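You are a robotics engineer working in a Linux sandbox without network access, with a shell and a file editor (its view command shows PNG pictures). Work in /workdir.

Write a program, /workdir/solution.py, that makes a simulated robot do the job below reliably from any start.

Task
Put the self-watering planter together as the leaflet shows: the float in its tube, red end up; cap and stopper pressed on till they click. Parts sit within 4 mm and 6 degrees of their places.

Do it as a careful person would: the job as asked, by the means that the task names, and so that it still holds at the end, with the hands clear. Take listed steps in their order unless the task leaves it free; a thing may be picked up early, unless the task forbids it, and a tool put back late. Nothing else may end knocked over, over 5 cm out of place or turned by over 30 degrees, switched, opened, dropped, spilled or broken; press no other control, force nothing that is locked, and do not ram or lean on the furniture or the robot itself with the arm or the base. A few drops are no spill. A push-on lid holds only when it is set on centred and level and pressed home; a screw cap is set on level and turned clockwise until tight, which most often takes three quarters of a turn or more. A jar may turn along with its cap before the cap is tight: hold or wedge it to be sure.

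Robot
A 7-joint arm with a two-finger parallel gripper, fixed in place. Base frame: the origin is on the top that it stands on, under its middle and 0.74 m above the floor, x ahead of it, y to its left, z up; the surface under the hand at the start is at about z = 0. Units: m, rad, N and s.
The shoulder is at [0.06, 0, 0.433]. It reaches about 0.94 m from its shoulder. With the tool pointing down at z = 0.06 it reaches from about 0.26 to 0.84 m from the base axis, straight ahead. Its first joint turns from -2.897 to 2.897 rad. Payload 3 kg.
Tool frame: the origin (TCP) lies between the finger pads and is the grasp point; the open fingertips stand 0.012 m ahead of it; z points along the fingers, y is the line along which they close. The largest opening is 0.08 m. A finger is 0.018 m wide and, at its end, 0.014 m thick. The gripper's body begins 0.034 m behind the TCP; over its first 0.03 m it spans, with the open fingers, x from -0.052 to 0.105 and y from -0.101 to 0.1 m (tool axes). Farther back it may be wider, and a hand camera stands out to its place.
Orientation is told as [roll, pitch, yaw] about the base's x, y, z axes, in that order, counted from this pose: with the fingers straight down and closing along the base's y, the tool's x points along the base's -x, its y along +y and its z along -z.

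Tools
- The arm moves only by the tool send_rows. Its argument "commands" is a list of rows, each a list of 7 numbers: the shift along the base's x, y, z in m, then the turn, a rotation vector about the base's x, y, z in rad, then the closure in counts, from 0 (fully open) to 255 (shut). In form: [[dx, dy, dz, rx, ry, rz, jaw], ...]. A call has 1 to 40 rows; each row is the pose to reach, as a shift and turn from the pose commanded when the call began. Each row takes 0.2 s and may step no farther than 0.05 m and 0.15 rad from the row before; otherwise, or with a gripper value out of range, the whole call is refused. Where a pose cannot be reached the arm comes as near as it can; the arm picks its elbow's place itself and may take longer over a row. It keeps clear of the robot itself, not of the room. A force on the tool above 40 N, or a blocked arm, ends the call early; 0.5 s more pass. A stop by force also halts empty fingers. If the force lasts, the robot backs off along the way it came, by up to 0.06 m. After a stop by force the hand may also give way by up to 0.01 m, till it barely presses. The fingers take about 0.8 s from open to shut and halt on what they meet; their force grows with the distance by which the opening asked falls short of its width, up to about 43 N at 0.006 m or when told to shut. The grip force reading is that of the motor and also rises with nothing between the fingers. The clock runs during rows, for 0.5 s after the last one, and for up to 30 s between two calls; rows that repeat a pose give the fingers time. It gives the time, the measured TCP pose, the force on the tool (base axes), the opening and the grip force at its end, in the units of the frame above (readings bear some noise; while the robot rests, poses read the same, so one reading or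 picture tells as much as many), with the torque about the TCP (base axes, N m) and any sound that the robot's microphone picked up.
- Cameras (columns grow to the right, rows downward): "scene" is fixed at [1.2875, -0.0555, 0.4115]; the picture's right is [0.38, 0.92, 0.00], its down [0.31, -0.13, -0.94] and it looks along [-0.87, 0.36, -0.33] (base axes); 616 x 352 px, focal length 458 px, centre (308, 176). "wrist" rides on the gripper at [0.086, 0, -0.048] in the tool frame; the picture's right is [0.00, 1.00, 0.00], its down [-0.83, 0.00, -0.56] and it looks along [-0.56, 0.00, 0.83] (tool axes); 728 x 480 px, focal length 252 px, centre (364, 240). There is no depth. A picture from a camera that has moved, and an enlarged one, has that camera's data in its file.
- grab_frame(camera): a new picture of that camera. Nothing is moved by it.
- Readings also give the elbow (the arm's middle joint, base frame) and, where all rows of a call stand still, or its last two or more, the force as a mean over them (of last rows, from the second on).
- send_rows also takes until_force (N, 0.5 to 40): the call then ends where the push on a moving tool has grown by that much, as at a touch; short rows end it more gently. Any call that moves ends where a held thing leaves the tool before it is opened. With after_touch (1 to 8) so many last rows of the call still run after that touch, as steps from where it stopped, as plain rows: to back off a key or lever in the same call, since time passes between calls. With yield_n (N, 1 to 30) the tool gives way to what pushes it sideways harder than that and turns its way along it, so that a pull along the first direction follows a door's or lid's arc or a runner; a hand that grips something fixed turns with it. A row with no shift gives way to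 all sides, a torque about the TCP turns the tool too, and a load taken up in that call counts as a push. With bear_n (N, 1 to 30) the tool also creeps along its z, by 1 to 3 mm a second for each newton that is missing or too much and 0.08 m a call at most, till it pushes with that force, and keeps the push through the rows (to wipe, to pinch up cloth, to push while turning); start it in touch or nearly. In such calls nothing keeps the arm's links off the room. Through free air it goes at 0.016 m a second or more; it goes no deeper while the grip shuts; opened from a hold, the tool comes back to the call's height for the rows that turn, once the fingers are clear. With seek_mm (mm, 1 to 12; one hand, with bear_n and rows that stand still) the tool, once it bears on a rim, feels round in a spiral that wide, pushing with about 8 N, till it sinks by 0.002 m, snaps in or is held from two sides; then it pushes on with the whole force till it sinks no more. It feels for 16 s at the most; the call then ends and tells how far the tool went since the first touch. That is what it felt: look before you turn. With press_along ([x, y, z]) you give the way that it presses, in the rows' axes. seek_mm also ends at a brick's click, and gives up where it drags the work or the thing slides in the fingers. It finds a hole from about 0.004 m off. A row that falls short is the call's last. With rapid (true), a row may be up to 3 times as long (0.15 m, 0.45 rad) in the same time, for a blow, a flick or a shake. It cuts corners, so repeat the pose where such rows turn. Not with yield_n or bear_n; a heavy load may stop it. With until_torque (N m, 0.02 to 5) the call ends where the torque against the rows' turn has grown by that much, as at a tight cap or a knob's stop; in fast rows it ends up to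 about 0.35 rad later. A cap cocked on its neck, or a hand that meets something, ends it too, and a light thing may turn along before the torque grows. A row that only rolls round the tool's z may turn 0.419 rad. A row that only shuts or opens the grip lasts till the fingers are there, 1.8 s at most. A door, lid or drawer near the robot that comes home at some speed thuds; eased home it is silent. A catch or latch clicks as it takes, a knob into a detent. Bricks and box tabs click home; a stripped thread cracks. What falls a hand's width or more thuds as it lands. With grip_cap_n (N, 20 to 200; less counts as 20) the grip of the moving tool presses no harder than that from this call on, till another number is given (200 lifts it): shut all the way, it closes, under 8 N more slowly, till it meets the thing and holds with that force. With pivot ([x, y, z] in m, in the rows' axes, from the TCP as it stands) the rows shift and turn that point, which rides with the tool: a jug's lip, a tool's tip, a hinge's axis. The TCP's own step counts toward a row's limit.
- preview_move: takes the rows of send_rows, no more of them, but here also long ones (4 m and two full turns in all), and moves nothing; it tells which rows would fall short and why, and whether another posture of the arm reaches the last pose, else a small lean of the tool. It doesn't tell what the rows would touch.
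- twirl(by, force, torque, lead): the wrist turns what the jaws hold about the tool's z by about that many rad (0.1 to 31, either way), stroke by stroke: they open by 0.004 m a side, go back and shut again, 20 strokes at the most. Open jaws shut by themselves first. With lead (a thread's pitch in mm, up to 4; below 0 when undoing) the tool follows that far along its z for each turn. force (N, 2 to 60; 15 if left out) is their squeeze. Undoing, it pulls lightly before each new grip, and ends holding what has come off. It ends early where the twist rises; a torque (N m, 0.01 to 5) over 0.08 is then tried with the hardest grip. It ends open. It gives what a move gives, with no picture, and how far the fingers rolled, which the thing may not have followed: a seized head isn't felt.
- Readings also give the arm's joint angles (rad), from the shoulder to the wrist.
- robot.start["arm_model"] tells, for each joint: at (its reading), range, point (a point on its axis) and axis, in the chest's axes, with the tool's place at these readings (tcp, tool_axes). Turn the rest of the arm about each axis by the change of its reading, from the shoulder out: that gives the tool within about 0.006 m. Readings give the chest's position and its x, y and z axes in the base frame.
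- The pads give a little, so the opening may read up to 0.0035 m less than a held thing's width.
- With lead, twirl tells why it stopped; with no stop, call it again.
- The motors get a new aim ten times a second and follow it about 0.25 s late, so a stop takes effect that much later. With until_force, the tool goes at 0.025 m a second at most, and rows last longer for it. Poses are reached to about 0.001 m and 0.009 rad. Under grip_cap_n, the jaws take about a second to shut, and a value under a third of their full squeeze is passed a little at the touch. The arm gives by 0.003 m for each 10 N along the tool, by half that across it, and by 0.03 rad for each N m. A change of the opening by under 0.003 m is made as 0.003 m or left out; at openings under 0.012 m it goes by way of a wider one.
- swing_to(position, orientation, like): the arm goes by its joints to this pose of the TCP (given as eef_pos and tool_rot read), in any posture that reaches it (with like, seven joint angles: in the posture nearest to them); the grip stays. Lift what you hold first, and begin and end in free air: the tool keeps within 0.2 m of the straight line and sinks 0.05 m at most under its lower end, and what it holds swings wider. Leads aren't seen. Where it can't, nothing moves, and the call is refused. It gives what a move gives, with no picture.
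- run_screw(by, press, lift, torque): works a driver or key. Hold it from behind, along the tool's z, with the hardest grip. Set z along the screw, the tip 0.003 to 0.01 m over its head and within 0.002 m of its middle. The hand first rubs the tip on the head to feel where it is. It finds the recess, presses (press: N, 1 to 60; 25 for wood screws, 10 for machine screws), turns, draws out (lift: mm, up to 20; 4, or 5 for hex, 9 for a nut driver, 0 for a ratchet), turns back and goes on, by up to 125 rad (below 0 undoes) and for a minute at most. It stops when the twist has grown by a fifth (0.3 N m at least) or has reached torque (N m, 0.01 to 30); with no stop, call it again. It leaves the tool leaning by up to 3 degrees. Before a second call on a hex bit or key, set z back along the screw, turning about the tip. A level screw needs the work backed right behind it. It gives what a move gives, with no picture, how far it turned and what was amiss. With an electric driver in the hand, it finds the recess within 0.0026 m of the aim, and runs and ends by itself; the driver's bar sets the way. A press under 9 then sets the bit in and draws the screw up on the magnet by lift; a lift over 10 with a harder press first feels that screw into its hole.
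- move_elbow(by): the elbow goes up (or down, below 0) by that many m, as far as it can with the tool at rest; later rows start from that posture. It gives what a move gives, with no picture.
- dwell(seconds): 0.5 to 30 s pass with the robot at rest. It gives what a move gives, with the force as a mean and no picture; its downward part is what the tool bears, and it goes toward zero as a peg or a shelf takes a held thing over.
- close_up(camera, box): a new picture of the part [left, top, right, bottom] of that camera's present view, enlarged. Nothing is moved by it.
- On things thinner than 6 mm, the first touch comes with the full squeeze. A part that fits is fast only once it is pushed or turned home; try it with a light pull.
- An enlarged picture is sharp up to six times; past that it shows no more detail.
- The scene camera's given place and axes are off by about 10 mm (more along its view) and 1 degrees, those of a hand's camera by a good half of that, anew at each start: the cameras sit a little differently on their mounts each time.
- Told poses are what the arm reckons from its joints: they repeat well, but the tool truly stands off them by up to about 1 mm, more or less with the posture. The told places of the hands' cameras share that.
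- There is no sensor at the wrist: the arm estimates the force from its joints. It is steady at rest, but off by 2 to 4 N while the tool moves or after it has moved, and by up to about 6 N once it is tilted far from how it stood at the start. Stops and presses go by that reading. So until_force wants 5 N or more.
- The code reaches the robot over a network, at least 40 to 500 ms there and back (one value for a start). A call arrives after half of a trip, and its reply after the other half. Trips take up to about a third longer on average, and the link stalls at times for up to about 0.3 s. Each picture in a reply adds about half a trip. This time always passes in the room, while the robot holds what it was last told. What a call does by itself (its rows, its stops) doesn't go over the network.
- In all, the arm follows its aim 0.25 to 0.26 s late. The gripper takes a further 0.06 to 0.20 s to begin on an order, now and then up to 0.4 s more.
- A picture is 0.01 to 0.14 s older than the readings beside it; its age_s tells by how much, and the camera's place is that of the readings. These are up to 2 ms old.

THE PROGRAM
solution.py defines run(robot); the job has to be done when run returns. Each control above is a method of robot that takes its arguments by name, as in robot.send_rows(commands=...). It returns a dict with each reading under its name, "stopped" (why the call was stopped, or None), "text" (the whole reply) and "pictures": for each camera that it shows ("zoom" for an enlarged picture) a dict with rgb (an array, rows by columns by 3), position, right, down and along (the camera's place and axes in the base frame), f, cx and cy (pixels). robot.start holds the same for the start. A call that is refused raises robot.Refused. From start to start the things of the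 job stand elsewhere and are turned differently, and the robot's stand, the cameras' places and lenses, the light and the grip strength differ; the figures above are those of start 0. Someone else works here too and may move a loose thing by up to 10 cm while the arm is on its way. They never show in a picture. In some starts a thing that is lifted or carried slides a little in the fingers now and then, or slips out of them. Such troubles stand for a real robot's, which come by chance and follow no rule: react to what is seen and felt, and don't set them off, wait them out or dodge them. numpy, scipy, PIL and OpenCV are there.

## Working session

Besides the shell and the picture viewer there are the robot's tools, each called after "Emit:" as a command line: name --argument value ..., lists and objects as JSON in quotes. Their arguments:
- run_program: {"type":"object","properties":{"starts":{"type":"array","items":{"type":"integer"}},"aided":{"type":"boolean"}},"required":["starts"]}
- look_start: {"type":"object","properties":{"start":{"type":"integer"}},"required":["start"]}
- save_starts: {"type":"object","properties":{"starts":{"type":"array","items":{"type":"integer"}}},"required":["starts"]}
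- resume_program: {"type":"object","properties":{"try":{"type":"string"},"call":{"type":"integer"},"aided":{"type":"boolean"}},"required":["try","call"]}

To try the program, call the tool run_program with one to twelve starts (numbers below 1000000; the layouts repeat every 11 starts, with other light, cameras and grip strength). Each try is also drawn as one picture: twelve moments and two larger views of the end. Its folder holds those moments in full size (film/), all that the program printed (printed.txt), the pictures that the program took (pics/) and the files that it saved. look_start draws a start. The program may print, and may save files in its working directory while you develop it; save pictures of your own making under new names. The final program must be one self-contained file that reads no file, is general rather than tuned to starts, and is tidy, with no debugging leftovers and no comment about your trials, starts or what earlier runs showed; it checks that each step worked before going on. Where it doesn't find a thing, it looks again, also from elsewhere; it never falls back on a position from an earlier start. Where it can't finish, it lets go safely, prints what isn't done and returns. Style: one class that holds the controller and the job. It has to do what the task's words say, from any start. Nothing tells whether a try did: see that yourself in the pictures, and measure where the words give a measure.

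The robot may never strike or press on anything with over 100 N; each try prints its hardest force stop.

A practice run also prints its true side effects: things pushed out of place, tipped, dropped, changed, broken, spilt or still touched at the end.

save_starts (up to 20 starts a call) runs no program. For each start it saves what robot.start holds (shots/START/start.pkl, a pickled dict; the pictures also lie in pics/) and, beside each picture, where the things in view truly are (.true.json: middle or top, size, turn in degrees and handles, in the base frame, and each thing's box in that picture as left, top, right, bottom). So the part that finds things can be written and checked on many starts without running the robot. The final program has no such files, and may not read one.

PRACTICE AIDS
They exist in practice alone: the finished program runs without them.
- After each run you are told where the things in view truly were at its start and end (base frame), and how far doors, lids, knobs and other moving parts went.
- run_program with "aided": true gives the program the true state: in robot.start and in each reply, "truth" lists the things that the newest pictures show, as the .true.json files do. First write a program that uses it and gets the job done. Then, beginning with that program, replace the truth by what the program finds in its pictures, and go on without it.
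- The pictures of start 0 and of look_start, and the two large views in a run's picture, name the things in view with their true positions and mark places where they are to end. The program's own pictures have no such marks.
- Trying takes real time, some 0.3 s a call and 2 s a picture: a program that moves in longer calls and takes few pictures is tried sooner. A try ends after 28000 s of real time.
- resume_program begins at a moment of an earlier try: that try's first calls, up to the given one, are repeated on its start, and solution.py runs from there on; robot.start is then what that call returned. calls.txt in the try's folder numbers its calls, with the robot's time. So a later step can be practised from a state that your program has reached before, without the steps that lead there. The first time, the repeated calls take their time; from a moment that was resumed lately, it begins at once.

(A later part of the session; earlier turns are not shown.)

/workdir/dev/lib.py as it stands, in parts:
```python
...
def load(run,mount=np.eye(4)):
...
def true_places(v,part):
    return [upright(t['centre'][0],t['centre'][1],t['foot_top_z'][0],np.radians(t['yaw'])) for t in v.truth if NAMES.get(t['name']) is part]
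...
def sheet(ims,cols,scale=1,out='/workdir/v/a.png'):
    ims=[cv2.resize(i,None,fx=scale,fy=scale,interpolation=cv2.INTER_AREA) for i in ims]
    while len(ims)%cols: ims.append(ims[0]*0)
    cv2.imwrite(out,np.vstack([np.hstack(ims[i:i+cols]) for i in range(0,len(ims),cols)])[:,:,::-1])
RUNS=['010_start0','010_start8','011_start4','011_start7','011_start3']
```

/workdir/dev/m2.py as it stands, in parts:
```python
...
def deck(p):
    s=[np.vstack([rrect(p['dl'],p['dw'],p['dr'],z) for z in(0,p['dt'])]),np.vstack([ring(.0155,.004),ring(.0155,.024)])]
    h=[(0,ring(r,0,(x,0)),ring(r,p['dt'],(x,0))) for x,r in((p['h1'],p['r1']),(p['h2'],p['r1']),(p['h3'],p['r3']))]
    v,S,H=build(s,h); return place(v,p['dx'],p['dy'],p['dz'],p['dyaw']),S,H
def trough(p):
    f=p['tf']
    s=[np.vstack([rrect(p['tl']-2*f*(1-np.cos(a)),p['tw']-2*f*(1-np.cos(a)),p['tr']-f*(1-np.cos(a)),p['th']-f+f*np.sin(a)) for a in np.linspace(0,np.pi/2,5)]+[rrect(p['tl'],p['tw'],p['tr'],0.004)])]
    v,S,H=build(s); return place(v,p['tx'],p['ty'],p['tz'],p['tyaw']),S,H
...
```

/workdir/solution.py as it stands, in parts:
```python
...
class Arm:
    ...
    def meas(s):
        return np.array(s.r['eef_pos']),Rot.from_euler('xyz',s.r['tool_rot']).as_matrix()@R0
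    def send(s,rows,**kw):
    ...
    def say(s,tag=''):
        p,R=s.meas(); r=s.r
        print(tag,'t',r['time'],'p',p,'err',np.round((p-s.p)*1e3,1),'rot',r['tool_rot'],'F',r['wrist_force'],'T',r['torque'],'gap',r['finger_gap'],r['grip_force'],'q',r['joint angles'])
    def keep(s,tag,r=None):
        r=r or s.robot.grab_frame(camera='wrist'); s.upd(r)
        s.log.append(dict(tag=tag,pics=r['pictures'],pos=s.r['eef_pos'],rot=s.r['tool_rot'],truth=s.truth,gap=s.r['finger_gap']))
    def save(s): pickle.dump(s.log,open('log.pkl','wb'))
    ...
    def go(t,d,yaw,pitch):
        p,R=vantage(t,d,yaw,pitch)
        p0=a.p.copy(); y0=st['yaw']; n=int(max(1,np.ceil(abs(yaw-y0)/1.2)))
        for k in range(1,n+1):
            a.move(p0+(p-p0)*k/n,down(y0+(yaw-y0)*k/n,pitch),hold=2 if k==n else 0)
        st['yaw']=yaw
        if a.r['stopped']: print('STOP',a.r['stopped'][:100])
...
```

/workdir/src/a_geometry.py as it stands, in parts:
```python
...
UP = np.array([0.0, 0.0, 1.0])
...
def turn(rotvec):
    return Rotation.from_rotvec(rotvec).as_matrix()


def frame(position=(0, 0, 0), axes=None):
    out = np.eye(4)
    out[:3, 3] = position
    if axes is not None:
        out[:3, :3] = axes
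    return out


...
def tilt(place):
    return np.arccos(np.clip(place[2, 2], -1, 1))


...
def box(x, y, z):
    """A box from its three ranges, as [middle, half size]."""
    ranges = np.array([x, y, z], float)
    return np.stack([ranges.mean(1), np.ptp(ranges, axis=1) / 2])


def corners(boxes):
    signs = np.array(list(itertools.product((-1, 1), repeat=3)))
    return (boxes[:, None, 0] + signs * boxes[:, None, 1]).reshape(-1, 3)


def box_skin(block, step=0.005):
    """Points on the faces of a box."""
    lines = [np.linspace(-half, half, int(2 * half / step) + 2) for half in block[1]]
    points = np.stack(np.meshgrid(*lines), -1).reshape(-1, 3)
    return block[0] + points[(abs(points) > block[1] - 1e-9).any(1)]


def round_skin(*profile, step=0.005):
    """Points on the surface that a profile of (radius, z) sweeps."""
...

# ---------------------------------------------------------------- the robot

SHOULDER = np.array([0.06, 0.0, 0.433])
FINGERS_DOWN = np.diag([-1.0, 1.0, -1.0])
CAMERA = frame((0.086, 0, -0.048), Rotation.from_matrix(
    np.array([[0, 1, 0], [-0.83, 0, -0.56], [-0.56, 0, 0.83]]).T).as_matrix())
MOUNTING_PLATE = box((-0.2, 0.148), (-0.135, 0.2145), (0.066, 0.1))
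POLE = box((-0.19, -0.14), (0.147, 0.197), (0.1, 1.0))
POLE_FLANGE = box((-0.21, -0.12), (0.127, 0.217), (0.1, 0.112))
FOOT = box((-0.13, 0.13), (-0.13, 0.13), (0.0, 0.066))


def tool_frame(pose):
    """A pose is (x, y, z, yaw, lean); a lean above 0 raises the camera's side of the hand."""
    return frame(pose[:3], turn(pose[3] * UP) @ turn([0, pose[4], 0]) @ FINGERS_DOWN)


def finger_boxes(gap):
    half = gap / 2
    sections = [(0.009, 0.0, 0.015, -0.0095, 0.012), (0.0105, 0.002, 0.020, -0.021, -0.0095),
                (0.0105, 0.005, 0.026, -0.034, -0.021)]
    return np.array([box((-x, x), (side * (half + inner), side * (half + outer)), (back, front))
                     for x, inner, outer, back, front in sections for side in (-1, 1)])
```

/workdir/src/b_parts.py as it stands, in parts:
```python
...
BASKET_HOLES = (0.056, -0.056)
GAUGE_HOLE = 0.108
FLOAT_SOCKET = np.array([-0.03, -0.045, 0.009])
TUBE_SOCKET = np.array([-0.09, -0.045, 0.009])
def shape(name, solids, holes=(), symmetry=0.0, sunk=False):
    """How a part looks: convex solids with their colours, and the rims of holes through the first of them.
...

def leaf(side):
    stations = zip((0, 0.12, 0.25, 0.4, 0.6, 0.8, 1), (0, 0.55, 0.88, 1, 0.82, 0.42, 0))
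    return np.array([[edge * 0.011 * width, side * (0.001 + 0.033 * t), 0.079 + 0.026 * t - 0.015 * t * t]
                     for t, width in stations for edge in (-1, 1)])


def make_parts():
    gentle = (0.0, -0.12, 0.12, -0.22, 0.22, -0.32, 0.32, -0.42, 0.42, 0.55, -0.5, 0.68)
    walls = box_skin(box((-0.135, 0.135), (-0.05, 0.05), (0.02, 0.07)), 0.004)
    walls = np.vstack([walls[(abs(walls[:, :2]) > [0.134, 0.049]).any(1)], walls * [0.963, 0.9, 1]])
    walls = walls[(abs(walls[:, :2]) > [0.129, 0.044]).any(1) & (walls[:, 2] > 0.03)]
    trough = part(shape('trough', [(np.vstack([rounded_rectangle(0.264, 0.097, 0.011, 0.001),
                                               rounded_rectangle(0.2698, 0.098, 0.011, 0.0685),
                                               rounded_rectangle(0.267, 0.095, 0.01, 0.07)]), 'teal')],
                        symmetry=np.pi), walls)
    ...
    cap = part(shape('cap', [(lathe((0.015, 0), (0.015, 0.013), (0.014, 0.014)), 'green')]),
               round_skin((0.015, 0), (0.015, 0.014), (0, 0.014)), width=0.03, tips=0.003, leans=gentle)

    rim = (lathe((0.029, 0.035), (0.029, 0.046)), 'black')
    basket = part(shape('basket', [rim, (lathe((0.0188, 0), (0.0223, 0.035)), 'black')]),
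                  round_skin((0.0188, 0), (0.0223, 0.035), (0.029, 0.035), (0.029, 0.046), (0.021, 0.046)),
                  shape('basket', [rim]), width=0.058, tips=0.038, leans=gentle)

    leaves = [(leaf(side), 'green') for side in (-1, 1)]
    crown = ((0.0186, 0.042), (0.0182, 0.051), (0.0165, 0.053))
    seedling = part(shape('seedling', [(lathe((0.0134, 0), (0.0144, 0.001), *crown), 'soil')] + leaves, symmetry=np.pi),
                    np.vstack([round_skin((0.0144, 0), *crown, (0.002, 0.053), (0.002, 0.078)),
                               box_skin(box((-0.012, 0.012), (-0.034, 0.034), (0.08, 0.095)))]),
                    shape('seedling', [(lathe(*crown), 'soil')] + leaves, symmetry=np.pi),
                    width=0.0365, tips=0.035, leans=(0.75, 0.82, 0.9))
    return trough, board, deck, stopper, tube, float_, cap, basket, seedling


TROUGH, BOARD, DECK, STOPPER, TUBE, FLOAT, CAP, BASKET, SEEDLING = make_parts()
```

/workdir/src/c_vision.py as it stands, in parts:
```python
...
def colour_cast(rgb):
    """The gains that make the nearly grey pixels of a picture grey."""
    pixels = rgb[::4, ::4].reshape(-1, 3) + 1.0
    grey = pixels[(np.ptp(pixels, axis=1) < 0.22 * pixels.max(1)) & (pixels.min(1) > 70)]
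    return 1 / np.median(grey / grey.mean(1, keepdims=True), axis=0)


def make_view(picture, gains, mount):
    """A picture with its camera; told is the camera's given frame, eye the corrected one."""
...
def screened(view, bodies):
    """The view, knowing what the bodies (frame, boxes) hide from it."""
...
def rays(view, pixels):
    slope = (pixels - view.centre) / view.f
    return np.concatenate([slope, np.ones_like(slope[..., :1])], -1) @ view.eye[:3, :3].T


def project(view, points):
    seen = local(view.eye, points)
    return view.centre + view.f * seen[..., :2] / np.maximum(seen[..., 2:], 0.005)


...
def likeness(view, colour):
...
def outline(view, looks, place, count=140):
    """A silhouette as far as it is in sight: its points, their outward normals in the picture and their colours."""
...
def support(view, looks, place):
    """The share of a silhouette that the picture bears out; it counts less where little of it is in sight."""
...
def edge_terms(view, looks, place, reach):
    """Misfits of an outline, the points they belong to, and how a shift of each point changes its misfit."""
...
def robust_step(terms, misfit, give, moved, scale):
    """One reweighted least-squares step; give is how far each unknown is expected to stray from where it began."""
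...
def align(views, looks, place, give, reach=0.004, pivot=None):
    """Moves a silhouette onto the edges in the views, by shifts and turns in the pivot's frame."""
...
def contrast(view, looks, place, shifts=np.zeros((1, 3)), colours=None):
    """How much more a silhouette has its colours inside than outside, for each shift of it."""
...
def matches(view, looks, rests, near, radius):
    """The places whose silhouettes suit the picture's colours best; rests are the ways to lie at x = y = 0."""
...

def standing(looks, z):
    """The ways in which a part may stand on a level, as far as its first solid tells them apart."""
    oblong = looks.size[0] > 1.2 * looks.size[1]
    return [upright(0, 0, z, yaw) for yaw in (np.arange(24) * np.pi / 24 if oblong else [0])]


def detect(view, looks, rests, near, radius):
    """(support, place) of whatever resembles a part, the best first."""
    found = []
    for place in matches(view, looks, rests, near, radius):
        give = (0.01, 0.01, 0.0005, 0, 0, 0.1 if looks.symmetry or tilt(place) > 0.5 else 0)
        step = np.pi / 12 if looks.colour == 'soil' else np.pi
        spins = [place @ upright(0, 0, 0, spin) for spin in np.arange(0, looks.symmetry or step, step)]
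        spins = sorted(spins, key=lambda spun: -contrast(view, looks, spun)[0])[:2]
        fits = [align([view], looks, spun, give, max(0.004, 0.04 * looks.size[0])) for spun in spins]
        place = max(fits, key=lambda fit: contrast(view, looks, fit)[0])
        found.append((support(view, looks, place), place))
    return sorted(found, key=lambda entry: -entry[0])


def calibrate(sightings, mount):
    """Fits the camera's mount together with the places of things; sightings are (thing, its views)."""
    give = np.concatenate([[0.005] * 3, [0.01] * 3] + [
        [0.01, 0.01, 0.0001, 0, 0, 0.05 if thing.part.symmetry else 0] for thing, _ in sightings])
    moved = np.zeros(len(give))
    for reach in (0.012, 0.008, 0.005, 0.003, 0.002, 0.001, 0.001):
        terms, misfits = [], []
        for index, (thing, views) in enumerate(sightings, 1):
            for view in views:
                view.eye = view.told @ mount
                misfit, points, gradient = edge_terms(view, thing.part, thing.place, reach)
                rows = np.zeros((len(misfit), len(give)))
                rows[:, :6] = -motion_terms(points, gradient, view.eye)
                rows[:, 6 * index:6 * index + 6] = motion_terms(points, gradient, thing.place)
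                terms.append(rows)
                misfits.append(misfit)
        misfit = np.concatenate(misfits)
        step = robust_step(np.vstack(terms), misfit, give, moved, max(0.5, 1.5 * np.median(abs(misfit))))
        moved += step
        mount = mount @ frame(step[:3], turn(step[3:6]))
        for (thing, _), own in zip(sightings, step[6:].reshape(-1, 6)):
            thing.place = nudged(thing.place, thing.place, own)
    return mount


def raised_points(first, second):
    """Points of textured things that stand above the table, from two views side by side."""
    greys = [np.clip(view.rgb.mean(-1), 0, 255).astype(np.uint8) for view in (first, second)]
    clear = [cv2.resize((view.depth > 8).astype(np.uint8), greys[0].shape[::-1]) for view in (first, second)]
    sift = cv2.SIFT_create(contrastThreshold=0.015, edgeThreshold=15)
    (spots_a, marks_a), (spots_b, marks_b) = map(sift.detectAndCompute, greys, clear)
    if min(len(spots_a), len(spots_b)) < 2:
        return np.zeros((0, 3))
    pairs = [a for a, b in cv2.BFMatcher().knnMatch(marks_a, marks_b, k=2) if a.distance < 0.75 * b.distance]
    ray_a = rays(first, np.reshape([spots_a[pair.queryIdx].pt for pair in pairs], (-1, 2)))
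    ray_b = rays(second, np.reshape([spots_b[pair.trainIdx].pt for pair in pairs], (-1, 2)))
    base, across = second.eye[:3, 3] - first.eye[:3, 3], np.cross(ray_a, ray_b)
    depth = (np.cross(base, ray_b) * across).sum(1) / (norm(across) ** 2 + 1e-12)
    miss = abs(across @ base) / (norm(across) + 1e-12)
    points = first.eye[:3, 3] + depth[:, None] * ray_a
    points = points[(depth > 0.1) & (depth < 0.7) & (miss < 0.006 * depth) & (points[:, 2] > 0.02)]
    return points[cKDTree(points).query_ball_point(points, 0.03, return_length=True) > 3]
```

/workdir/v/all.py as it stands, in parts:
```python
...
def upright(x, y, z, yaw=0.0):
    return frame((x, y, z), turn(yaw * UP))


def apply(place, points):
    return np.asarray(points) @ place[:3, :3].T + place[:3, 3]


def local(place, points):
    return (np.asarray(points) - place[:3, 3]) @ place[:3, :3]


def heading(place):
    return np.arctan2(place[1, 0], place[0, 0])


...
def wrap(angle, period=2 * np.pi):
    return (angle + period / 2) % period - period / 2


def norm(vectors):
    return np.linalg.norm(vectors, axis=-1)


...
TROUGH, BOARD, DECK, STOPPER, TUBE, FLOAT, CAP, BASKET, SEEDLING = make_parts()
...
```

View /workdir/v/a.png

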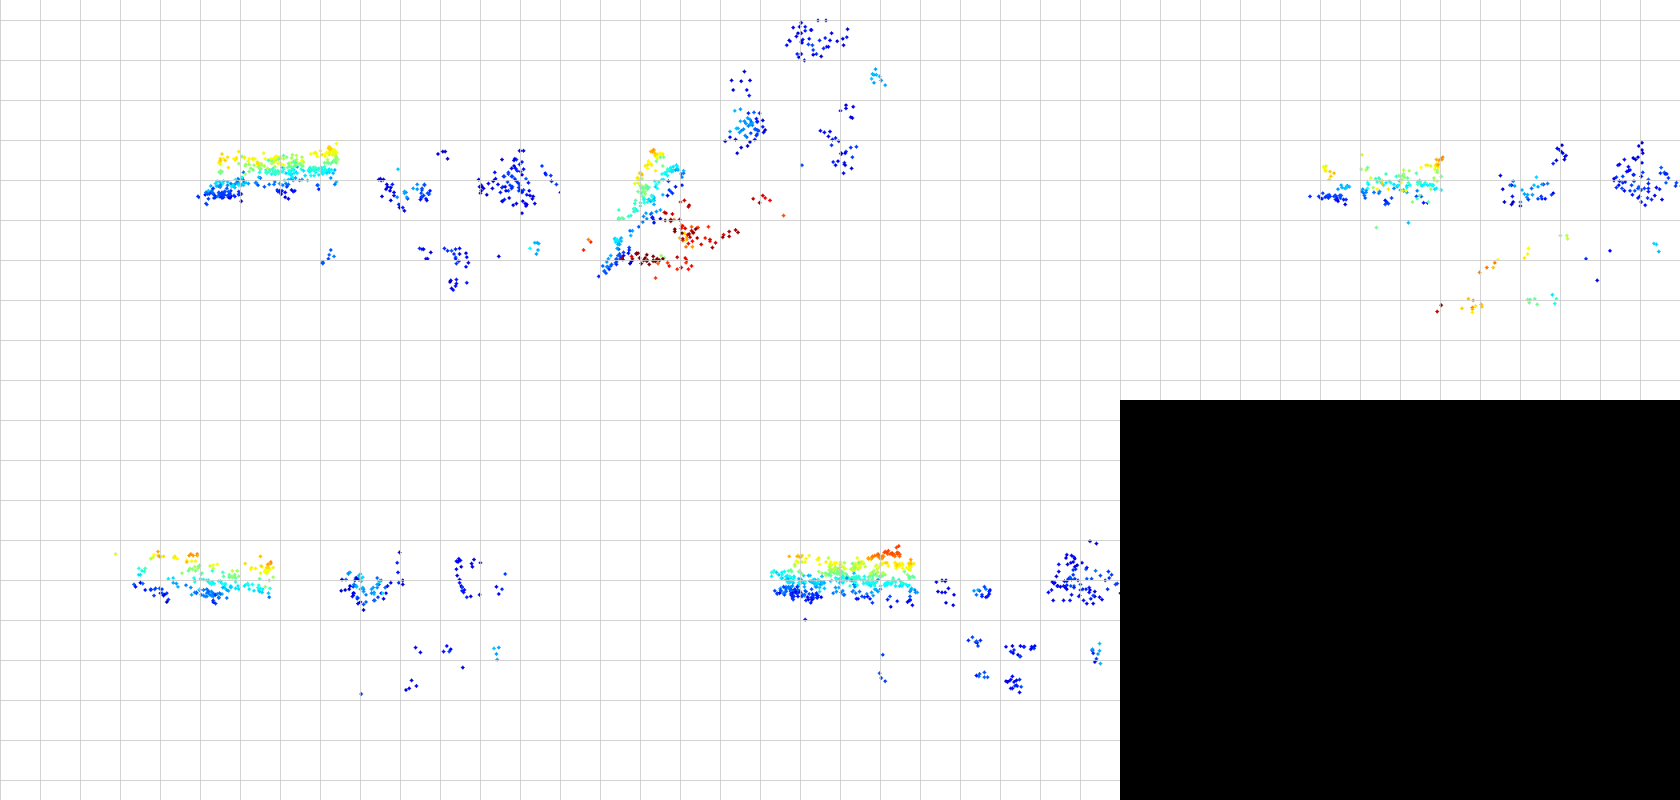

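```bash
cd /workdir && cat > dev/t7.py <<'EOF'
from lib import *
M=pickle.load(open('v/mounts.pkl','rb')); ims=[]
for run in RUNS:
    V=load(run,M[run])
    print(run,[(local(V[f'ov{k}a'].eye,V[f'ov{k}b'].eye[:3,3])*1e3).round().tolist() for k in range(3)])
    out=[]
    for tag in ('ov2a','board0','board1'):
        v=V[tag]; tp=true_places(v,SEEDLING)
        for s,p in detect(v,SEEDLING,standing(SEEDLING,.009),v.eye[:3,3],.5)[:2]:
            q=align([v],SEEDLING,p,(.01,.01,.0005,0,0,.3),.005)
            out.append('%.0f/%.0f'%(np.degrees(wrap(heading(p)-heading(tp[0]),np.pi)),np.degrees(wrap(heading(q)-heading(tp[0]),np.pi))))
    print('   ',out)
EOF
python3 dev/t7.py
```

```text
010_start0 [[40.0, 1.0, 0.0], [39.0, 1.0, -1.0], [40.0, 1.0, 0.0]]
    ['-10/-6', '-10/-9', '-3/-4', '-2/-2', '-5/-6', '-11/-10']
010_start8 [[40.0, 0.0, -0.0], [-0.0, 0.0, 0.0], [40.0, -2.0, -2.0]]
    ['-3/-5', '-3/-3', '-3/-3', '-60/-60', '-5/-5', '-6/-7']
011_start4 [[40.0, -0.0, 0.0], [1.0, -0.0, -0.0], [40.0, -2.0, -1.0]]
    ['-10/-9', '-12/-8', '-10/-8', '-16/-16', '-12/-8', '4/9']
011_start7 [[40.0, 0.0, 1.0], [40.0, 0.0, 1.0], [40.0, 0.0, 0.0]]
    ['-4/-4', '-6/-6', '-4/-4', '-2/-3', '-5/-7', '-14/-10']
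011_start3 [[40.0, 0.0, 0.0], [41.0, 0.0, -0.0], [40.0, 0.0, 0.0]]
    ['-11/-10', '-76/-73', '-8/-6', '-2/-3', '-5/-7', '-15/-10']
```

```bash
cd /workdir && cat > dev/t6.py <<'EOF'
from lib import *
M=pickle.load(open('v/mounts.pkl','rb'))
def crop(v,part,pl,size=.11,px=330):
    c=apply(pl,[0,0,.06]); u=project(v,c); h=v.f*size/local(v.eye,c)[2]/2
    k=px/(2*h); A=np.array([[k,0,px/2-k*u[0]],[0,k,px/2-k*u[1]]])
    im=cv2.warpAffine(np.clip(v.rgb*1.2,0,255).astype('u1'),A,(px,px),flags=cv2.INTER_CUBIC)
    for q in project(v,outline(v,part,pl).points): cv2.circle(im,tuple(np.round((A@np.r_[q,1])*16).astype(int).tolist()),14,(255,0,255),-1,cv2.LINE_AA,4)
    return im
def model(L): return shape('s',SEEDLING.solids[:1]+[(l,'green') for l in L],symmetry=np.pi)
data=[]
for run in RUNS:
    V=load(run,M[run]); vs=[V[t] for t in('ov2a','board0','board1','tr0','tr1','tr2','tr3')]
    for pl in true_places(V['ov2a'],SEEDLING): data.append([align(vs,shape('x',SEEDLING.solids[:1]),pl,(.003,.003,0,0,0,0),.003),vs])
base=np.array([[0,.001,.079],[.009,.008,.084],[.0115,.015,.087],[.007,.025,.09],[0,.034,.091],[-.007,.025,.09],[-.0115,.015,.087],[-.009,.008,.084]])
L=np.array([base,base*[-1,-1,1]]); moved=np.zeros(48)
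for it in range(14):
    part=model(L); rows=[];mis=[]
    for pl,vs in data:
        for v in vs:
            m,pts,g=edge_terms(v,part,pl,.005 if it<6 else .002)
            Q=local(pl,pts); k=Q[:,2]>.065; g=g@pl[:3,:3]
            for mi,q,gi in zip(m[k],Q[k],g[k]):
                s=int(q[1]<0); A=L[s]; best=min(((norm(A[i]+(t:=np.clip((q-A[i])@(A[j]-A[i])/norm(A[j]-A[i])**2,0,1))*(A[j]-A[i])-q),i,j,t) for i in range(8) for j in range(i)))
                r=np.zeros((2,8,3)); r[s,best[1]]=gi*(1-best[3]); r[s,best[2]]=gi*best[3]; rows.append(r.ravel()); mis.append(mi)
    mis=np.array(mis); st=robust_step(np.array(rows),mis,np.full(48,.001),moved,.5); moved+=st; L=L+st.reshape(2,8,3)
print((L[0]*1e3).round(1).tolist(),'\n',(L[1]*[-1e3,-1e3,1e3]).round(1).tolist(),np.median(abs(mis)).round(2))
part=model(L)
for pl,vs in data: print([int(np.degrees(heading(align([v],part,pl@upright(0,0,0,.1),(.01,.01,.0005,0,0,.3),.005))-heading(pl))) for v in vs[:3]],end=' ')
sheet([crop(data[k][1][j],part,data[k][0]) for k in(0,1) for j in(0,1,2)]+[crop(data[k][1][j],part,data[k][0]) for k,j in((2,1),(3,2),(6,1),(7,1))],5)
EOF
python3 dev/t6.py 2>&1 | grep -v Warn
```

```text
[[-1.4, -0.1, 79.1], [7.7, 8.1, 85.0], [11.8, 14.7, 86.3], [6.2, 23.1, 92.5], [-0.1, 32.7, 94.2], [-5.6, 23.8, 92.3], [-10.5, 13.0, 91.1], [-9.8, 6.2, 85.4]] 
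 [[-0.1, 0.7, 78.6], [8.7, 8.0, 84.5], [10.6, 14.1, 88.4], [5.7, 24.2, 90.1], [0.3, 33.1, 90.7], [-4.9, 23.6, 89.6], [-10.1, 14.7, 87.7], [-10.8, 7.4, 84.3]] 0.36
[0, 0, -1] [-1, 0, 0] [0, 0, 0] [0, 0, 0] [0, 0, 0] [0, 0, 0] [0, 0, -1] [0, 0, -1] [0, 0, -1] [-2, 0, -1] 
```

View /workdir/v/a.png

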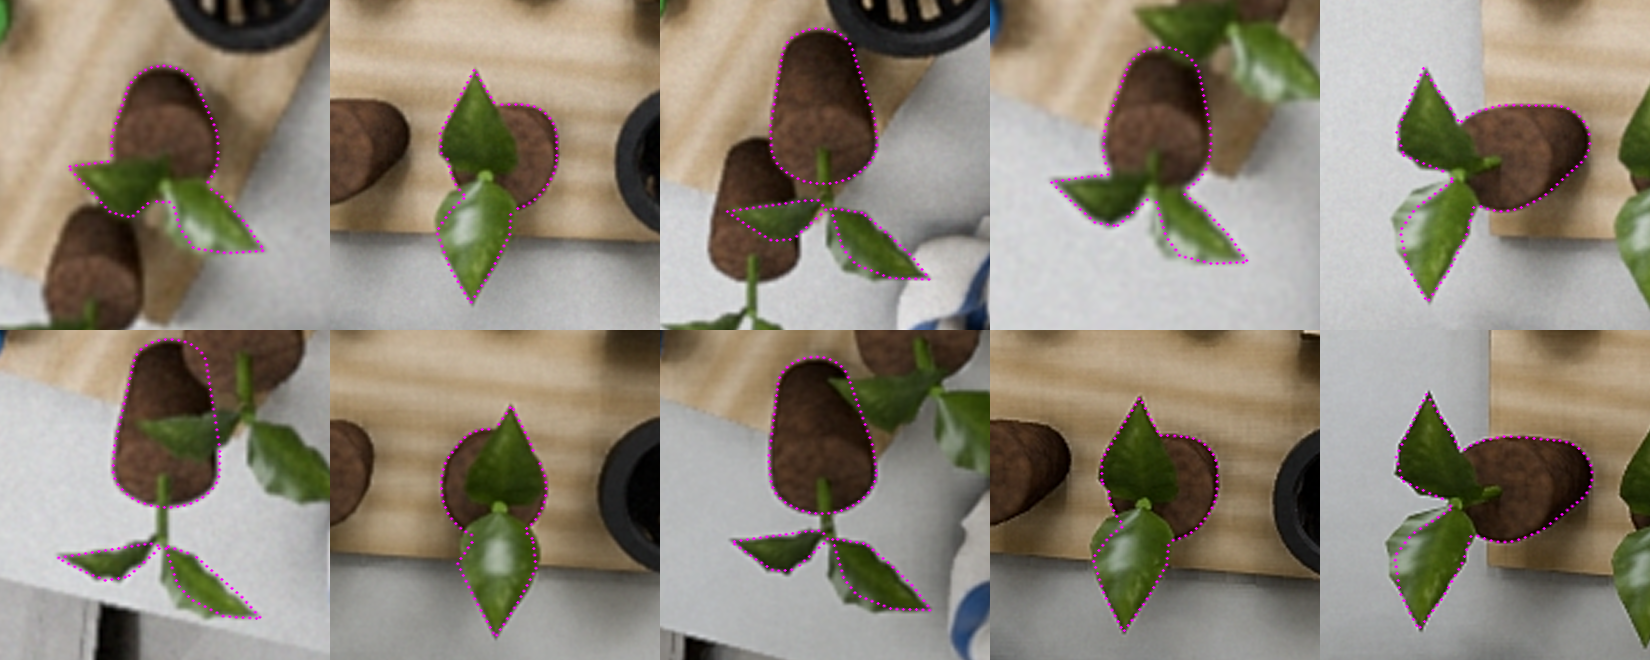

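```bash
cd /workdir && python3 - <<'EOF'
s=open('src/b_parts.py').read()
a=s.index("def leaf(side)"); b=s.index("def make_parts")
s=s[:a]+s[b:]
s=s.replace("""    leaves = [(leaf(side), 'green') for side in (-1, 1)]
""","""    leaves = [(np.reshape(rim_mm, (-1, 3)) / 1000, 'green') for rim_mm in (
        (-1, 0, 79, 8, 8, 85, 12, 15, 86, 6, 23, 92.5, 0, 33, 94, -5.5, 24, 92, -10.5, 13, 91, -10, 6, 85),
        (0, -1, 79, -9, -8, 84.5, -10.5, -14, 88, -6, -24, 90, 0, -33, 91, 5, -24, 90, 10, -15, 88, 11, -7, 84))]
""")
open('src/b_parts.py','w').write(s)
s=open('src/a_geometry.py').read()
a=s.index("# ---------------------------------------------------------------- the robot")
s=s[:a]+'''# ---------------------------------------------------------------- the robot
# A pose of the hand is (x, y, z, yaw, lean, roll). Its yaw is not wrapped, so it also tells how far the wrist is wound.
# A lean above 0 raises the camera's side of the hand.

SHOULDER = np.array([0.06, 0.0, 0.433])
WRIST_WIND = (-2.077, 3.648)
FINGERS_DOWN = np.diag([-1.0, 1.0, -1.0])
MOUNTING_PLATE = box((-0.2, 0.148), (-0.135, 0.2145), (0.066, 0.1))
POLE = box((-0.19, -0.14), (0.147, 0.197), (0.1, 0.7))
ROBOT_SKIN = np.vstack([box_skin(MOUNTING_PLATE, 0.008),
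                        round_skin((0.045, 0.1), (0.045, 0.112), (0.025, 0.112), (0.025, 0.7), step=0.012) + POLE[0] * [1, 1, 0],
                        round_skin((0.13, 0), (0.13, 0.066), step=0.01),
                        round_skin((0.1, 0.1), (0.1, 0.35), (0.13, 0.38), (0.13, 0.55), step=0.02) + SHOULDER * [1, 1, 0]])


def tool_frame(pose):
    return frame(pose[:3], Rotation.from_euler('ZYX', pose[3:]).as_matrix() @ FINGERS_DOWN)


def azimuth(point):
    return np.arctan2(point[1] - SHOULDER[1], point[0] - SHOULDER[0])


def pose_of(tool, yaw=None):
    """The pose of a tool frame, with the yaw nearest to the given one, or else to the middle of the wrist's range."""
    pose = np.r_[tool[:3, 3], Rotation.from_matrix(tool[:3, :3] @ FINGERS_DOWN).as_euler('ZYX')]
    yaw = azimuth(apply(tool, -0.207 * UP)) + np.mean(WRIST_WIND) if yaw is None else yaw
    pose[3] = yaw + wrap(pose[3] - yaw)
    return pose


def shifted(pose, shift):
    return pose + np.r_[shift, 0, 0, 0]


def strain(pose):
    """A rough measure of how awkward a pose is for the arm: 0 at ease, above 1 out of its reach."""
    tool = tool_frame(pose)
    flange = apply(tool, -0.207 * UP)
    outward = (flange - SHOULDER) * [1, 1, 0]
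    outward -= (outward @ tool[:3, 2]) * tool[:3, 2]
    wrist = flange - 0.088 * outward / norm(outward)
    stretch, wind = norm(wrist - SHOULDER), pose[3] - azimuth(flange)
    past_pole = abs(azimuth(wrist) - 0.1 * np.sign(azimuth(wrist)))
    return max(0, (stretch - 0.66) / 0.054, (0.27 - stretch) / 0.06, (past_pole - 1.75) / 0.35,
               (WRIST_WIND[0] + 0.5 - wind) / 0.55, (wind - WRIST_WIND[1] + 0.5) / 0.55)


def finger_boxes(gap):
    half = gap / 2
    sections = [(0.009, 0.0, 0.015, -0.0095, 0.012), (0.0105, 0.002, 0.020, -0.021, -0.0095),
                (0.0105, 0.005, 0.026, -0.034, -0.021)]
    return np.array([box((-x, x), sorted((side * (half + inner), side * (half + outer))), (back, front))
                     for x, inner, outer, back, front in sections for side in (-1, 1)])


def hand_bodies(gap, camera):
    """The hand as (frame, boxes) in the tool's frame."""
    housing = [box((-0.021, 0.021), (-0.102, 0.102), (-0.05, -0.034)),
               box((-0.026, 0.026), (-0.102, 0.102), (-0.07, -0.05)),
               box((-0.032, 0.032), (-0.102, 0.102), (-0.105, -0.07)),
               box((-0.053, -0.02), (-0.017, 0.017), (-0.085, -0.043)),
               box((-0.045, 0.045), (-0.088, 0.045), (-0.15, -0.105)),
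               box((-0.06, 0.06), (-0.06, 0.06), (-0.27, -0.15))]
    return [(np.eye(4), np.vstack([finger_boxes(gap), housing])),
            (camera, np.array([box((-0.017, 0.017), (-0.017, 0.017), (-0.03, 0.002))])),
            (frame((0.06, 0, -0.08), turn([0, -0.58, 0])), np.array([box((-0.04, 0.04), (-0.012, 0.012), (-0.01, 0.01))]))]


def clearance(pose, bodies, obstacles, enough=0.02):
    """The least distance of bodies that ride on the tool from the table and from obstacles (x, y, z, radius)."""
    tool, least = tool_frame(pose), enough
    for place, boxes in bodies:
        ends = corners(boxes)
        least = min(least, apply(tool @ place, ends)[:, 2].min())
        points = local(tool @ place, obstacles[:, :3])
        near = ((points > ends.min(0) - 2 * enough) & (points < ends.max(0) + 2 * enough)).all(1)
        if near.any():
            beyond = abs(points[near, None] - boxes[:, 0]) - boxes[:, 1]
            distance = norm(np.maximum(beyond, 0)) + np.minimum(beyond.max(-1), 0)
            least = min(least, (distance.min(1) - obstacles[near, 3]).min())
    return least


def spread(poses, step, angle):
    """The poses along straight legs through the given ones, the first left out."""
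    out = []
    for a, b in itertools.pairwise(poses):
        count = np.ceil(max(norm(b[:3] - a[:3]) / step, abs(b[3:] - a[3:]).sum() / angle, 1))
        out.extend(np.linspace(a, b, int(count) + 1)[1:])
    return out


def sweep(start, goal):
    """Poses that lead from one pose to another round the robot's column."""
    ends = np.array([[azimuth(pose), norm((pose - np.r_[SHOULDER, 0, 0, 0])[:2]), *pose[2:]] for pose in (start, goal)])
    count = int(max(abs(ends[1] - ends[0]) / [0.3, 9, 9, 0.9, 9, 9])) + 2
    return [np.r_[SHOULDER[:2] + radius * np.array([np.cos(angle), np.sin(angle)]), rest]
            for angle, radius, *rest in np.linspace(*ends, count)]


def eased(pose, straighten):
    """A pose like this one at an easy distance from the robot, where the hand can turn freely."""
    outward = pose[:2] - SHOULDER[:2]
    radius = np.clip(norm(outward), 0.36, 0.6)
    return np.r_[SHOULDER[:2] + outward * radius / norm(outward), pose[2:4], pose[4:] * (not straighten)]
'''
open('src/a_geometry.py','w').write(s)
s=open('src/c_vision.py').read()
a=s.index("def detect"); b=s.index("def calibrate")
s=s[:a]+'''def detect(view, looks, rests, near, radius, ground=lambda point: 0.0):
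    """(support, place) of whatever resembles a part, the best first; ground gives the level under a point."""
    found = []
    for place in matches(view, looks, [frame(ground(near) * UP) @ rest for rest in rests], near, radius):
        ray = apply(place, looks.solids[0][0].mean(0)) - view.eye[:3, 3]
        place = frame(ray * (ground(place[:3, 3]) - ground(near)) / ray[2]) @ place
        if looks.symmetry and looks.size[0] < 1.2 * looks.size[1]:
            place = max((place @ upright(0, 0, 0, spin) for spin in np.arange(12) * np.pi / 12),
                        key=lambda spun: contrast(view, looks, spun)[0])
        give = (0.01, 0.01, 0, 0, 0, 0.2 if looks.symmetry or tilt(place) > 0.5 else 0)
        fits = [align([view], looks, place @ upright(0, 0, 0, flip), give, max(0.004, 0.04 * looks.size[0]))
                for flip in ((0, np.pi) if looks.symmetry else (0,))]
        place = max(fits, key=lambda fit: contrast(view, looks, fit)[0])
        found.append((support(view, looks, place), place))
    return sorted(found, key=lambda entry: -entry[0])


'''+s[b:]
s=s.replace("def standing(looks, z):","def standing(looks):").replace("return [upright(0, 0, z, yaw) for yaw in (np.arange(24)","return [upright(0, 0, 0, yaw) for yaw in (np.arange(24)").replace("may stand on a level, as","may stand, as")
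s=s.replace("    if min(len(spots_a), len(spots_b)) < 2:","    if min(len(spots_a), len(spots_b)) < 2 or norm(second.eye[:3, 3] - first.eye[:3, 3]) < 0.03:")
open('src/c_vision.py','w').write(s)
EOF
cat > src/d_job.py <<'EOF'


# ---------------------------------------------------------------- the job

def thing(kind):
    """place is None until the thing is seen; carrier is what it is built into."""
    return SimpleNamespace(part=kind, place=None, carrier=None, missing=True)


def seat(kind, carrier, offset, depth, drop=0.0, clicks=False):
    """Where a part goes in its carrier's frame, how deep it goes in, and from how far above it may be let go."""
    return SimpleNamespace(part=kind, carrier=carrier, offset=frame(offset), depth=depth, drop=drop, clicks=clicks)


class PlanterAssembler:
    def __init__(self, robot):
        self.robot = robot
        self.reading = robot.start
        self.pose = self.measured_pose(None)
        self.jaw = 0.0
        self.clicked = False
        picture = robot.start['pictures']['wrist']
        self.gains = colour_cast(picture['rgb'])
        self.mount = np.eye(4)
        self.camera = np.linalg.inv(tool_frame(self.pose)) @ make_view(picture, 1, self.mount).told
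        self.things = [thing(kind) for kind in (TROUGH, DECK, STOPPER, CAP, FLOAT, BOARD, TUBE,
                                                BASKET, BASKET, SEEDLING, SEEDLING)]
        self.trough, self.deck, self.stopper, self.cap, self.float, self.board, self.tube = self.things[:7]
        self.clutter = np.zeros((0, 3))
        self.lowest = 0.3
        self.held = None
        self.grasp = None

    # ------------------------------------------------------------ moving

    def measured_pose(self, yaw):
        return pose_of(tool_frame(np.r_[self.reading['eef_pos'], self.reading['tool_rot'][::-1]]), yaw)

    def rows_to(self, poses):
        start, rows, before = tool_frame(self.pose), [], np.zeros(3)
        for tool in map(tool_frame, poses):
            rotvec = Rotation.from_matrix(tool[:3, :3] @ start[:3, :3].T).as_rotvec()
            laps = [rotvec * (1 + lap * 2 * np.pi / (norm(rotvec) + 1e-9)) for lap in (0, -1, 1)]
            before = min(laps, key=lambda option: norm(option - before))
            rows.append([float(value) for value in (*(tool[:3, 3] - start[:3, 3]), *before, self.jaw)])
        return rows

    def send(self, poses, **options):
        """One call of rows; True where the hand got to the last pose."""
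        self.reading = self.robot.send_rows(commands=self.rows_to(poses), **options)
        self.clicked |= any(sound in str(self.reading.get('heard')) for sound in ('snap', 'click'))
        reached = self.measured_pose(self.pose[3])
        arrived = not self.reading['stopped'] and norm((reached - poses[-1]) * [1, 1, 1, 0.15, 0.15, 0.15]) < 0.008
        self.pose = np.array(poses[-1]) if arrived else reached
        return arrived

    def move(self, poses, step=0.04, **options):
        """Goes through the poses, halting briefly at corners; False where it was stopped."""
        legs = [self.pose, *poses]
        rows = []
        for index, (a, b) in enumerate(itertools.pairwise(legs)):
            rows += spread([a, b], step, 0.12)
            ahead = (legs[index + 2] - b)[:3] if index + 2 < len(legs) else (a - b)[:3]
            if ahead @ (b - a)[:3] < 0.7 * norm(ahead) * norm((b - a)[:3]):
                rows.append(b)
        while rows:
            count = min(40, int((np.cumsum(abs(np.diff([self.pose, *rows], axis=0))[:, 3:].sum(1)) < 2.8).sum()))
            if not self.send(rows[:count], **options):
                return False
            rows = rows[count:]
        return True

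    def grip(self, opening):
        self.jaw = float(255 * (1 - min(opening, 0.08) / 0.08))
        self.send([self.pose])

    def in_reach(self, poses):
        try:
            return not self.robot.preview_move(commands=self.rows_to(poses)).get('would fall short')
        except self.robot.Refused:
            return False

    def holding(self):
        return self.held is not None and abs(self.reading['finger_gap'] + 0.001 - self.held.part.width) < 0.0045

    # ------------------------------------------------------------ planning

    def obstacles(self, without=None, near=None):
        skins = [apply(item.place, item.part.skin) for item in self.things
                 if item.place is not None and not item.missing and item is not without and item is not self.held]
        points = np.vstack([ROBOT_SKIN, *skins])
        points = np.vstack([np.c_[points, np.zeros(len(points))], np.c_[self.clutter, np.full(len(self.clutter), 0.015)]])
        return points if near is None else points[norm(points[:, :3] - near[:3]) < 0.33]

    def bodies(self, opening, load=None):
        """load: (part, its frame in the tool's) of what the hand carries."""
        return hand_bodies(opening, self.camera) + ([(load[1], load[0].bounds)] if load else [])

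    def routes(self, start, goal, opening, load=None, without=None):
        """Ways between two poses, up, round and down, that keep clear of everything; the lowest first."""
        obstacles, hand, loaded = self.obstacles(without), self.bodies(opening), self.bodies(opening, load)
        base = max(start[2], goal[2], self.lowest)
        for detour, straighten in ((False, False), (True, False), (True, True)):
            for height in np.arange(base, max(base, 0.4) + 0.01, 0.025):
                ends = [np.r_[pose[:2], height, pose[3:]] for pose in (start, goal)]
                middle = sweep(*(eased(end, straighten) for end in ends)) if detour else sweep(*ends)[1:-1]
                level = [ends[0], *middle, ends[1]]
                if (all(strain(pose) < 1 and clearance(pose, loaded, obstacles) > 0.012
                        for pose in [ends[0], *spread(level, 0.02, 0.15)])
                        and all(clearance(pose, hand, obstacles) > 0
                                for leg in ([start, ends[0]], [goal, ends[1]]) for pose in spread(leg, 0.025, 1))):
                    yield [*level, goal]
                    break

    def travel(self, goal, then=()):
        """Goes to a pose, by a way after which the arm can also follow the poses in then."""
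        load = self.held and (self.held.part, self.grasp)
        for route in self.routes(self.pose, goal, self.reading['finger_gap'], load):
            if self.in_reach([*route, *then]):
                return self.move(route, 0.03 if load else 0.045)
        return False

    def ground(self, point):
        on_board = not self.board.missing and (abs(local(self.board.place, point[:3])[:2]) < [0.135, 0.08]).all()
        return 0.009 if on_board else 0.0

    def approaches(self, pose, bodies, obstacles):
        """(clearance, direction) of the better of two ways to leave a pose: straight up, or back along the fingers."""
        least = clearance(pose, bodies, obstacles, 0.012)
        if least < 0.001:
            return least, UP
        ways = []
        for way in (UP, -tool_frame(pose)[:3, 2]):
            ways.append((min(least, *(clearance(shifted(pose, way * distance), bodies, obstacles, 0.012)
                                      for distance in (0.012, 0.028, 0.045, 0.07))), way))
            if ways[-1][0] > least - 0.001:
                break
        return max(ways, key=lambda entry: entry[0])

    def holds(self, item):
        """The ways to take a thing, each with a cost."""
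        kind, obstacles = item.part, self.obstacles(near=item.place[:3, 3])
        others = self.obstacles(item, item.place[:3, 3])
        found = []
        for (rank, lean), yaw in itertools.product(enumerate(kind.leans), np.arange(48) * np.pi / 24):
            height = kind.tips + 0.012 * np.cos(lean) + 0.009 * abs(np.sin(lean))
            tool = item.place @ tool_frame(np.array([0, 0, height, yaw, lean, 0]))
            tool[:3, 3] -= 0.004 * (kind is SEEDLING) * tool[:3, 2] * [1, 1, 0]
            pose = pose_of(tool)
            if strain(pose) > 1:
                continue
            for spare in (0.018, 0.009):
                bodies = self.bodies(kind.width + spare)
                room, way = self.approaches(pose, bodies, obstacles)
                if room > 0.001:
                    room = clearance(pose, bodies, others, 0.012)
                    cost = 0.15 * rank + 3 * strain(pose) ** 2 + 30 * (0.018 - spare) + 0.012 / (room + 0.001)
                    found.append(SimpleNamespace(pose=pose, way=way, opening=kind.width + spare,
                                                 cost=cost + 0.1 * abs(pose[3] - self.pose[3])))
        return sorted(found, key=lambda hold: hold.cost)

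    def releases(self, item, grasp, target, yaw):
        """The ways to put a thing that is held so into its seat, each with a cost; yaw is the hand's before."""
        kind, place = item.part, target.carrier.place @ target.offset
        obstacles, bodies = self.obstacles(item, place[:3, 3]), self.bodies(kind.width + 0.007)
        found = []
        for spin in np.arange(0, 2 * np.pi - 0.01, kind.symmetry or np.pi / 24):
            home = pose_of(place @ upright(0, 0, 0, spin) @ np.linalg.inv(grasp))
            for drop in np.arange(0, target.drop + 0.001, 0.003) if strain(home) < 1 else ():
                pose = shifted(home, drop * UP)
                own = apply(tool_frame(pose) @ grasp, kind.skin)
                room = clearance(pose, bodies, obstacles, 0.012)
                if room > 0.0015:
                    free, way = self.approaches(pose, bodies, np.vstack([obstacles, np.c_[own, np.full(len(own), -0.003)]]))
                    if free > 0.001:
                        cost = 3 * strain(pose) ** 2 + 0.012 / (room + 0.001) + 50 * drop + 0.25 * abs(pose[3] - yaw)
                        found.append(SimpleNamespace(pose=pose, way=way, spin=spin, drop=drop, cost=cost,
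                                                     hover=shifted(home, (target.depth + 0.03) * UP)))
                        break
        return sorted(found, key=lambda release: release.cost)

    def way_out(self, item, pose, grasp):
        """Poses that take a grasped thing out from under the robot's plate and off its place, or None."""
        obstacles = self.obstacles(item, pose)
        loaded = self.bodies(item.part.width, (item.part, grasp))
        raised = shifted(pose, (0.014 if item.part is DECK else 0.04) * UP)
        if item.part is not DECK:
            return [raised]
        for reach, angle in itertools.product(np.arange(0, 0.13, 0.015), np.arange(12) * np.pi / 6):
            out = shifted(raised, reach * np.array([np.cos(angle), np.sin(angle), 0]))
            lift = [raised, out, shifted(out, 0.11 * UP)]
            if (all(strain(step) < 1 and clearance(step, loaded, obstacles) > 0.008 for step in spread(lift[1:], 0.02, 1))
                    and all(clearance(step, loaded, obstacles) > 0.001 for step in spread(lift[:2], 0.01, 1))):
                return lift
        return None

    def plan(self, item, target):
        """The cheapest hold with which the arm can take a thing to its seat, with the way there; or None."""
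        holds, options, by_lean = self.holds(item), [], {}
        for hold in holds:
            hold.grasp = np.linalg.inv(tool_frame(hold.pose)) @ item.place
            key = (round(hold.pose[4], 2), round(hold.pose[3], 2) if item.part.symmetry else 0)
            if key not in by_lean:
                by_lean[key] = self.releases(item, hold.grasp, target, hold.pose[3])
            for release in by_lean[key][:1]:
                options.append([hold.cost + release.cost, hold, release])
        for _ in range(min(len(options), 30)):
            options.sort(key=lambda option: option[0])
            _, hold, release = options.pop(0)
            hold.hover = shifted(hold.pose, 0.055 * hold.way)
            hold.lift = self.way_out(item, hold.pose, hold.grasp)
            if hold.lift:
                grasp = hold.grasp
                for there, back in zip(self.routes(self.pose, hold.hover, hold.opening), itertools.cycle(
                        self.routes(hold.lift[-1], release.hover, item.part.width, (item.part, grasp), item))):
                    if self.in_reach([*there, hold.pose, *hold.lift, *back, release.pose]):
                        hold.route = there
                        return hold
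            for option in options:
                option[0] += 1.5 * (norm((option[1].pose - hold.pose)[3:5] * [1, 2]) < 0.3)
        return None

    # ------------------------------------------------------------ looking

    def look(self, around=None):
        """A picture of the wrist camera, enlarged to the given points if there are any."""
        tool = tool_frame(self.pose)
        if around is None:
            picture = self.robot.grab_frame(camera='wrist')['pictures']['wrist']
        else:
            whole = self.robot.start['pictures']['wrist']
            size = np.array(whole['rgb'].shape[1::-1])
            lens = SimpleNamespace(eye=tool @ self.camera @ self.mount, f=whole['f'], centre=size / 2)
            pixels = project(lens, around)
            low, high = np.clip(pixels.min(0) - 25, 0, size - 120), np.clip(pixels.max(0) + 25, 120, size)
            picture = self.robot.close_up(camera='wrist', box=[int(edge) for edge in (*low, *high)])['pictures']['zoom']
        return screened(make_view(picture, self.gains, self.mount),
                        [(tool, finger_boxes(self.reading['finger_gap'])), (np.eye(4), [MOUNTING_PLATE, POLE])])

    def hover_over(self, point, distance, yaw=None):
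        """Brings the camera to look at a point from about that far, as nearly from above as the arm allows."""
        sight = self.camera[:3, :3] @ np.array([0, -0.2, 0.98])
        obstacles, bodies, options = self.obstacles(), self.bodies(0.08), []
        for lean, heading_ in itertools.product((0.4, 0.2, 0.0, -0.2, -0.4, 0.6), np.arange(24) * np.pi / 12):
            tool = tool_frame(np.array([0, 0, 0, heading_, lean, 0]))
            tool[:3, 3] = point[:3] - apply(tool, self.camera[:3, 3] + distance * sight)
            tool[2, 3] = max(tool[2, 3], self.lowest)
            pose = pose_of(tool)
            if strain(pose) < 0.8 and clearance(pose, bodies, obstacles, 0.04) > 0.03:
                turning = 0.25 * abs(pose[3] - self.pose[3]) if yaw is None else abs(wrap(pose[3] - yaw))
                options.append((2 * abs(lean - 0.4) + strain(pose) + turning, pose))
        return any(self.travel(pose) for _, pose in sorted(options, key=lambda option: option[0])[:12])

    def adopt(self, view, item, near, radius, least=0.62):
        """Searches a view for a thing that isn't where it was, or hasn't been seen yet."""
        ground = self.ground if item.part.size[0] < 0.1 else lambda point: 0.0
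        for quality, place in detect(view, item.part, standing(item.part), near, radius, ground):
            taken = any(other is not item and not other.missing and other.part is item.part
                        and norm(other.place[:3, 3] - place[:3, 3]) < 0.025 for other in self.things)
            if quality > least and not taken:
                item.place, item.missing, item.quality = place, False, quality
                return True
        return False

    def confirm(self, view, item):
        """Refines a loose thing's place; False where the view doesn't show it there."""
        spin = 0.1 if item.part.symmetry or tilt(item.place) > 0.5 else 0
        place = align([view], item.part, item.place, (0.005, 0.005, 0, 0, 0, spin))
        seen = support(view, item.part, place) > (0.4 if item.part.size[0] > 0.1 else 0.5)
        if seen and (item.part not in (TROUGH, BOARD) or norm(place[:3, 3] - item.place[:3, 3]) > 0.004):
            item.place = place
        return seen

    def refresh(self, view):
        """Brings the places of the loose things in a view up to date; returns those that it shows."""
        shown = []
        for item in self.things:
            if item.place is None or item.carrier or item is self.held:
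                continue
            if norm(item.place[:3, 3] - view.eye[:3, 3]) < 0.45 and outline(view, item.part, item.place).share > 0.4:
                if not item.missing and self.confirm(view, item):
                    shown.append(id(item))
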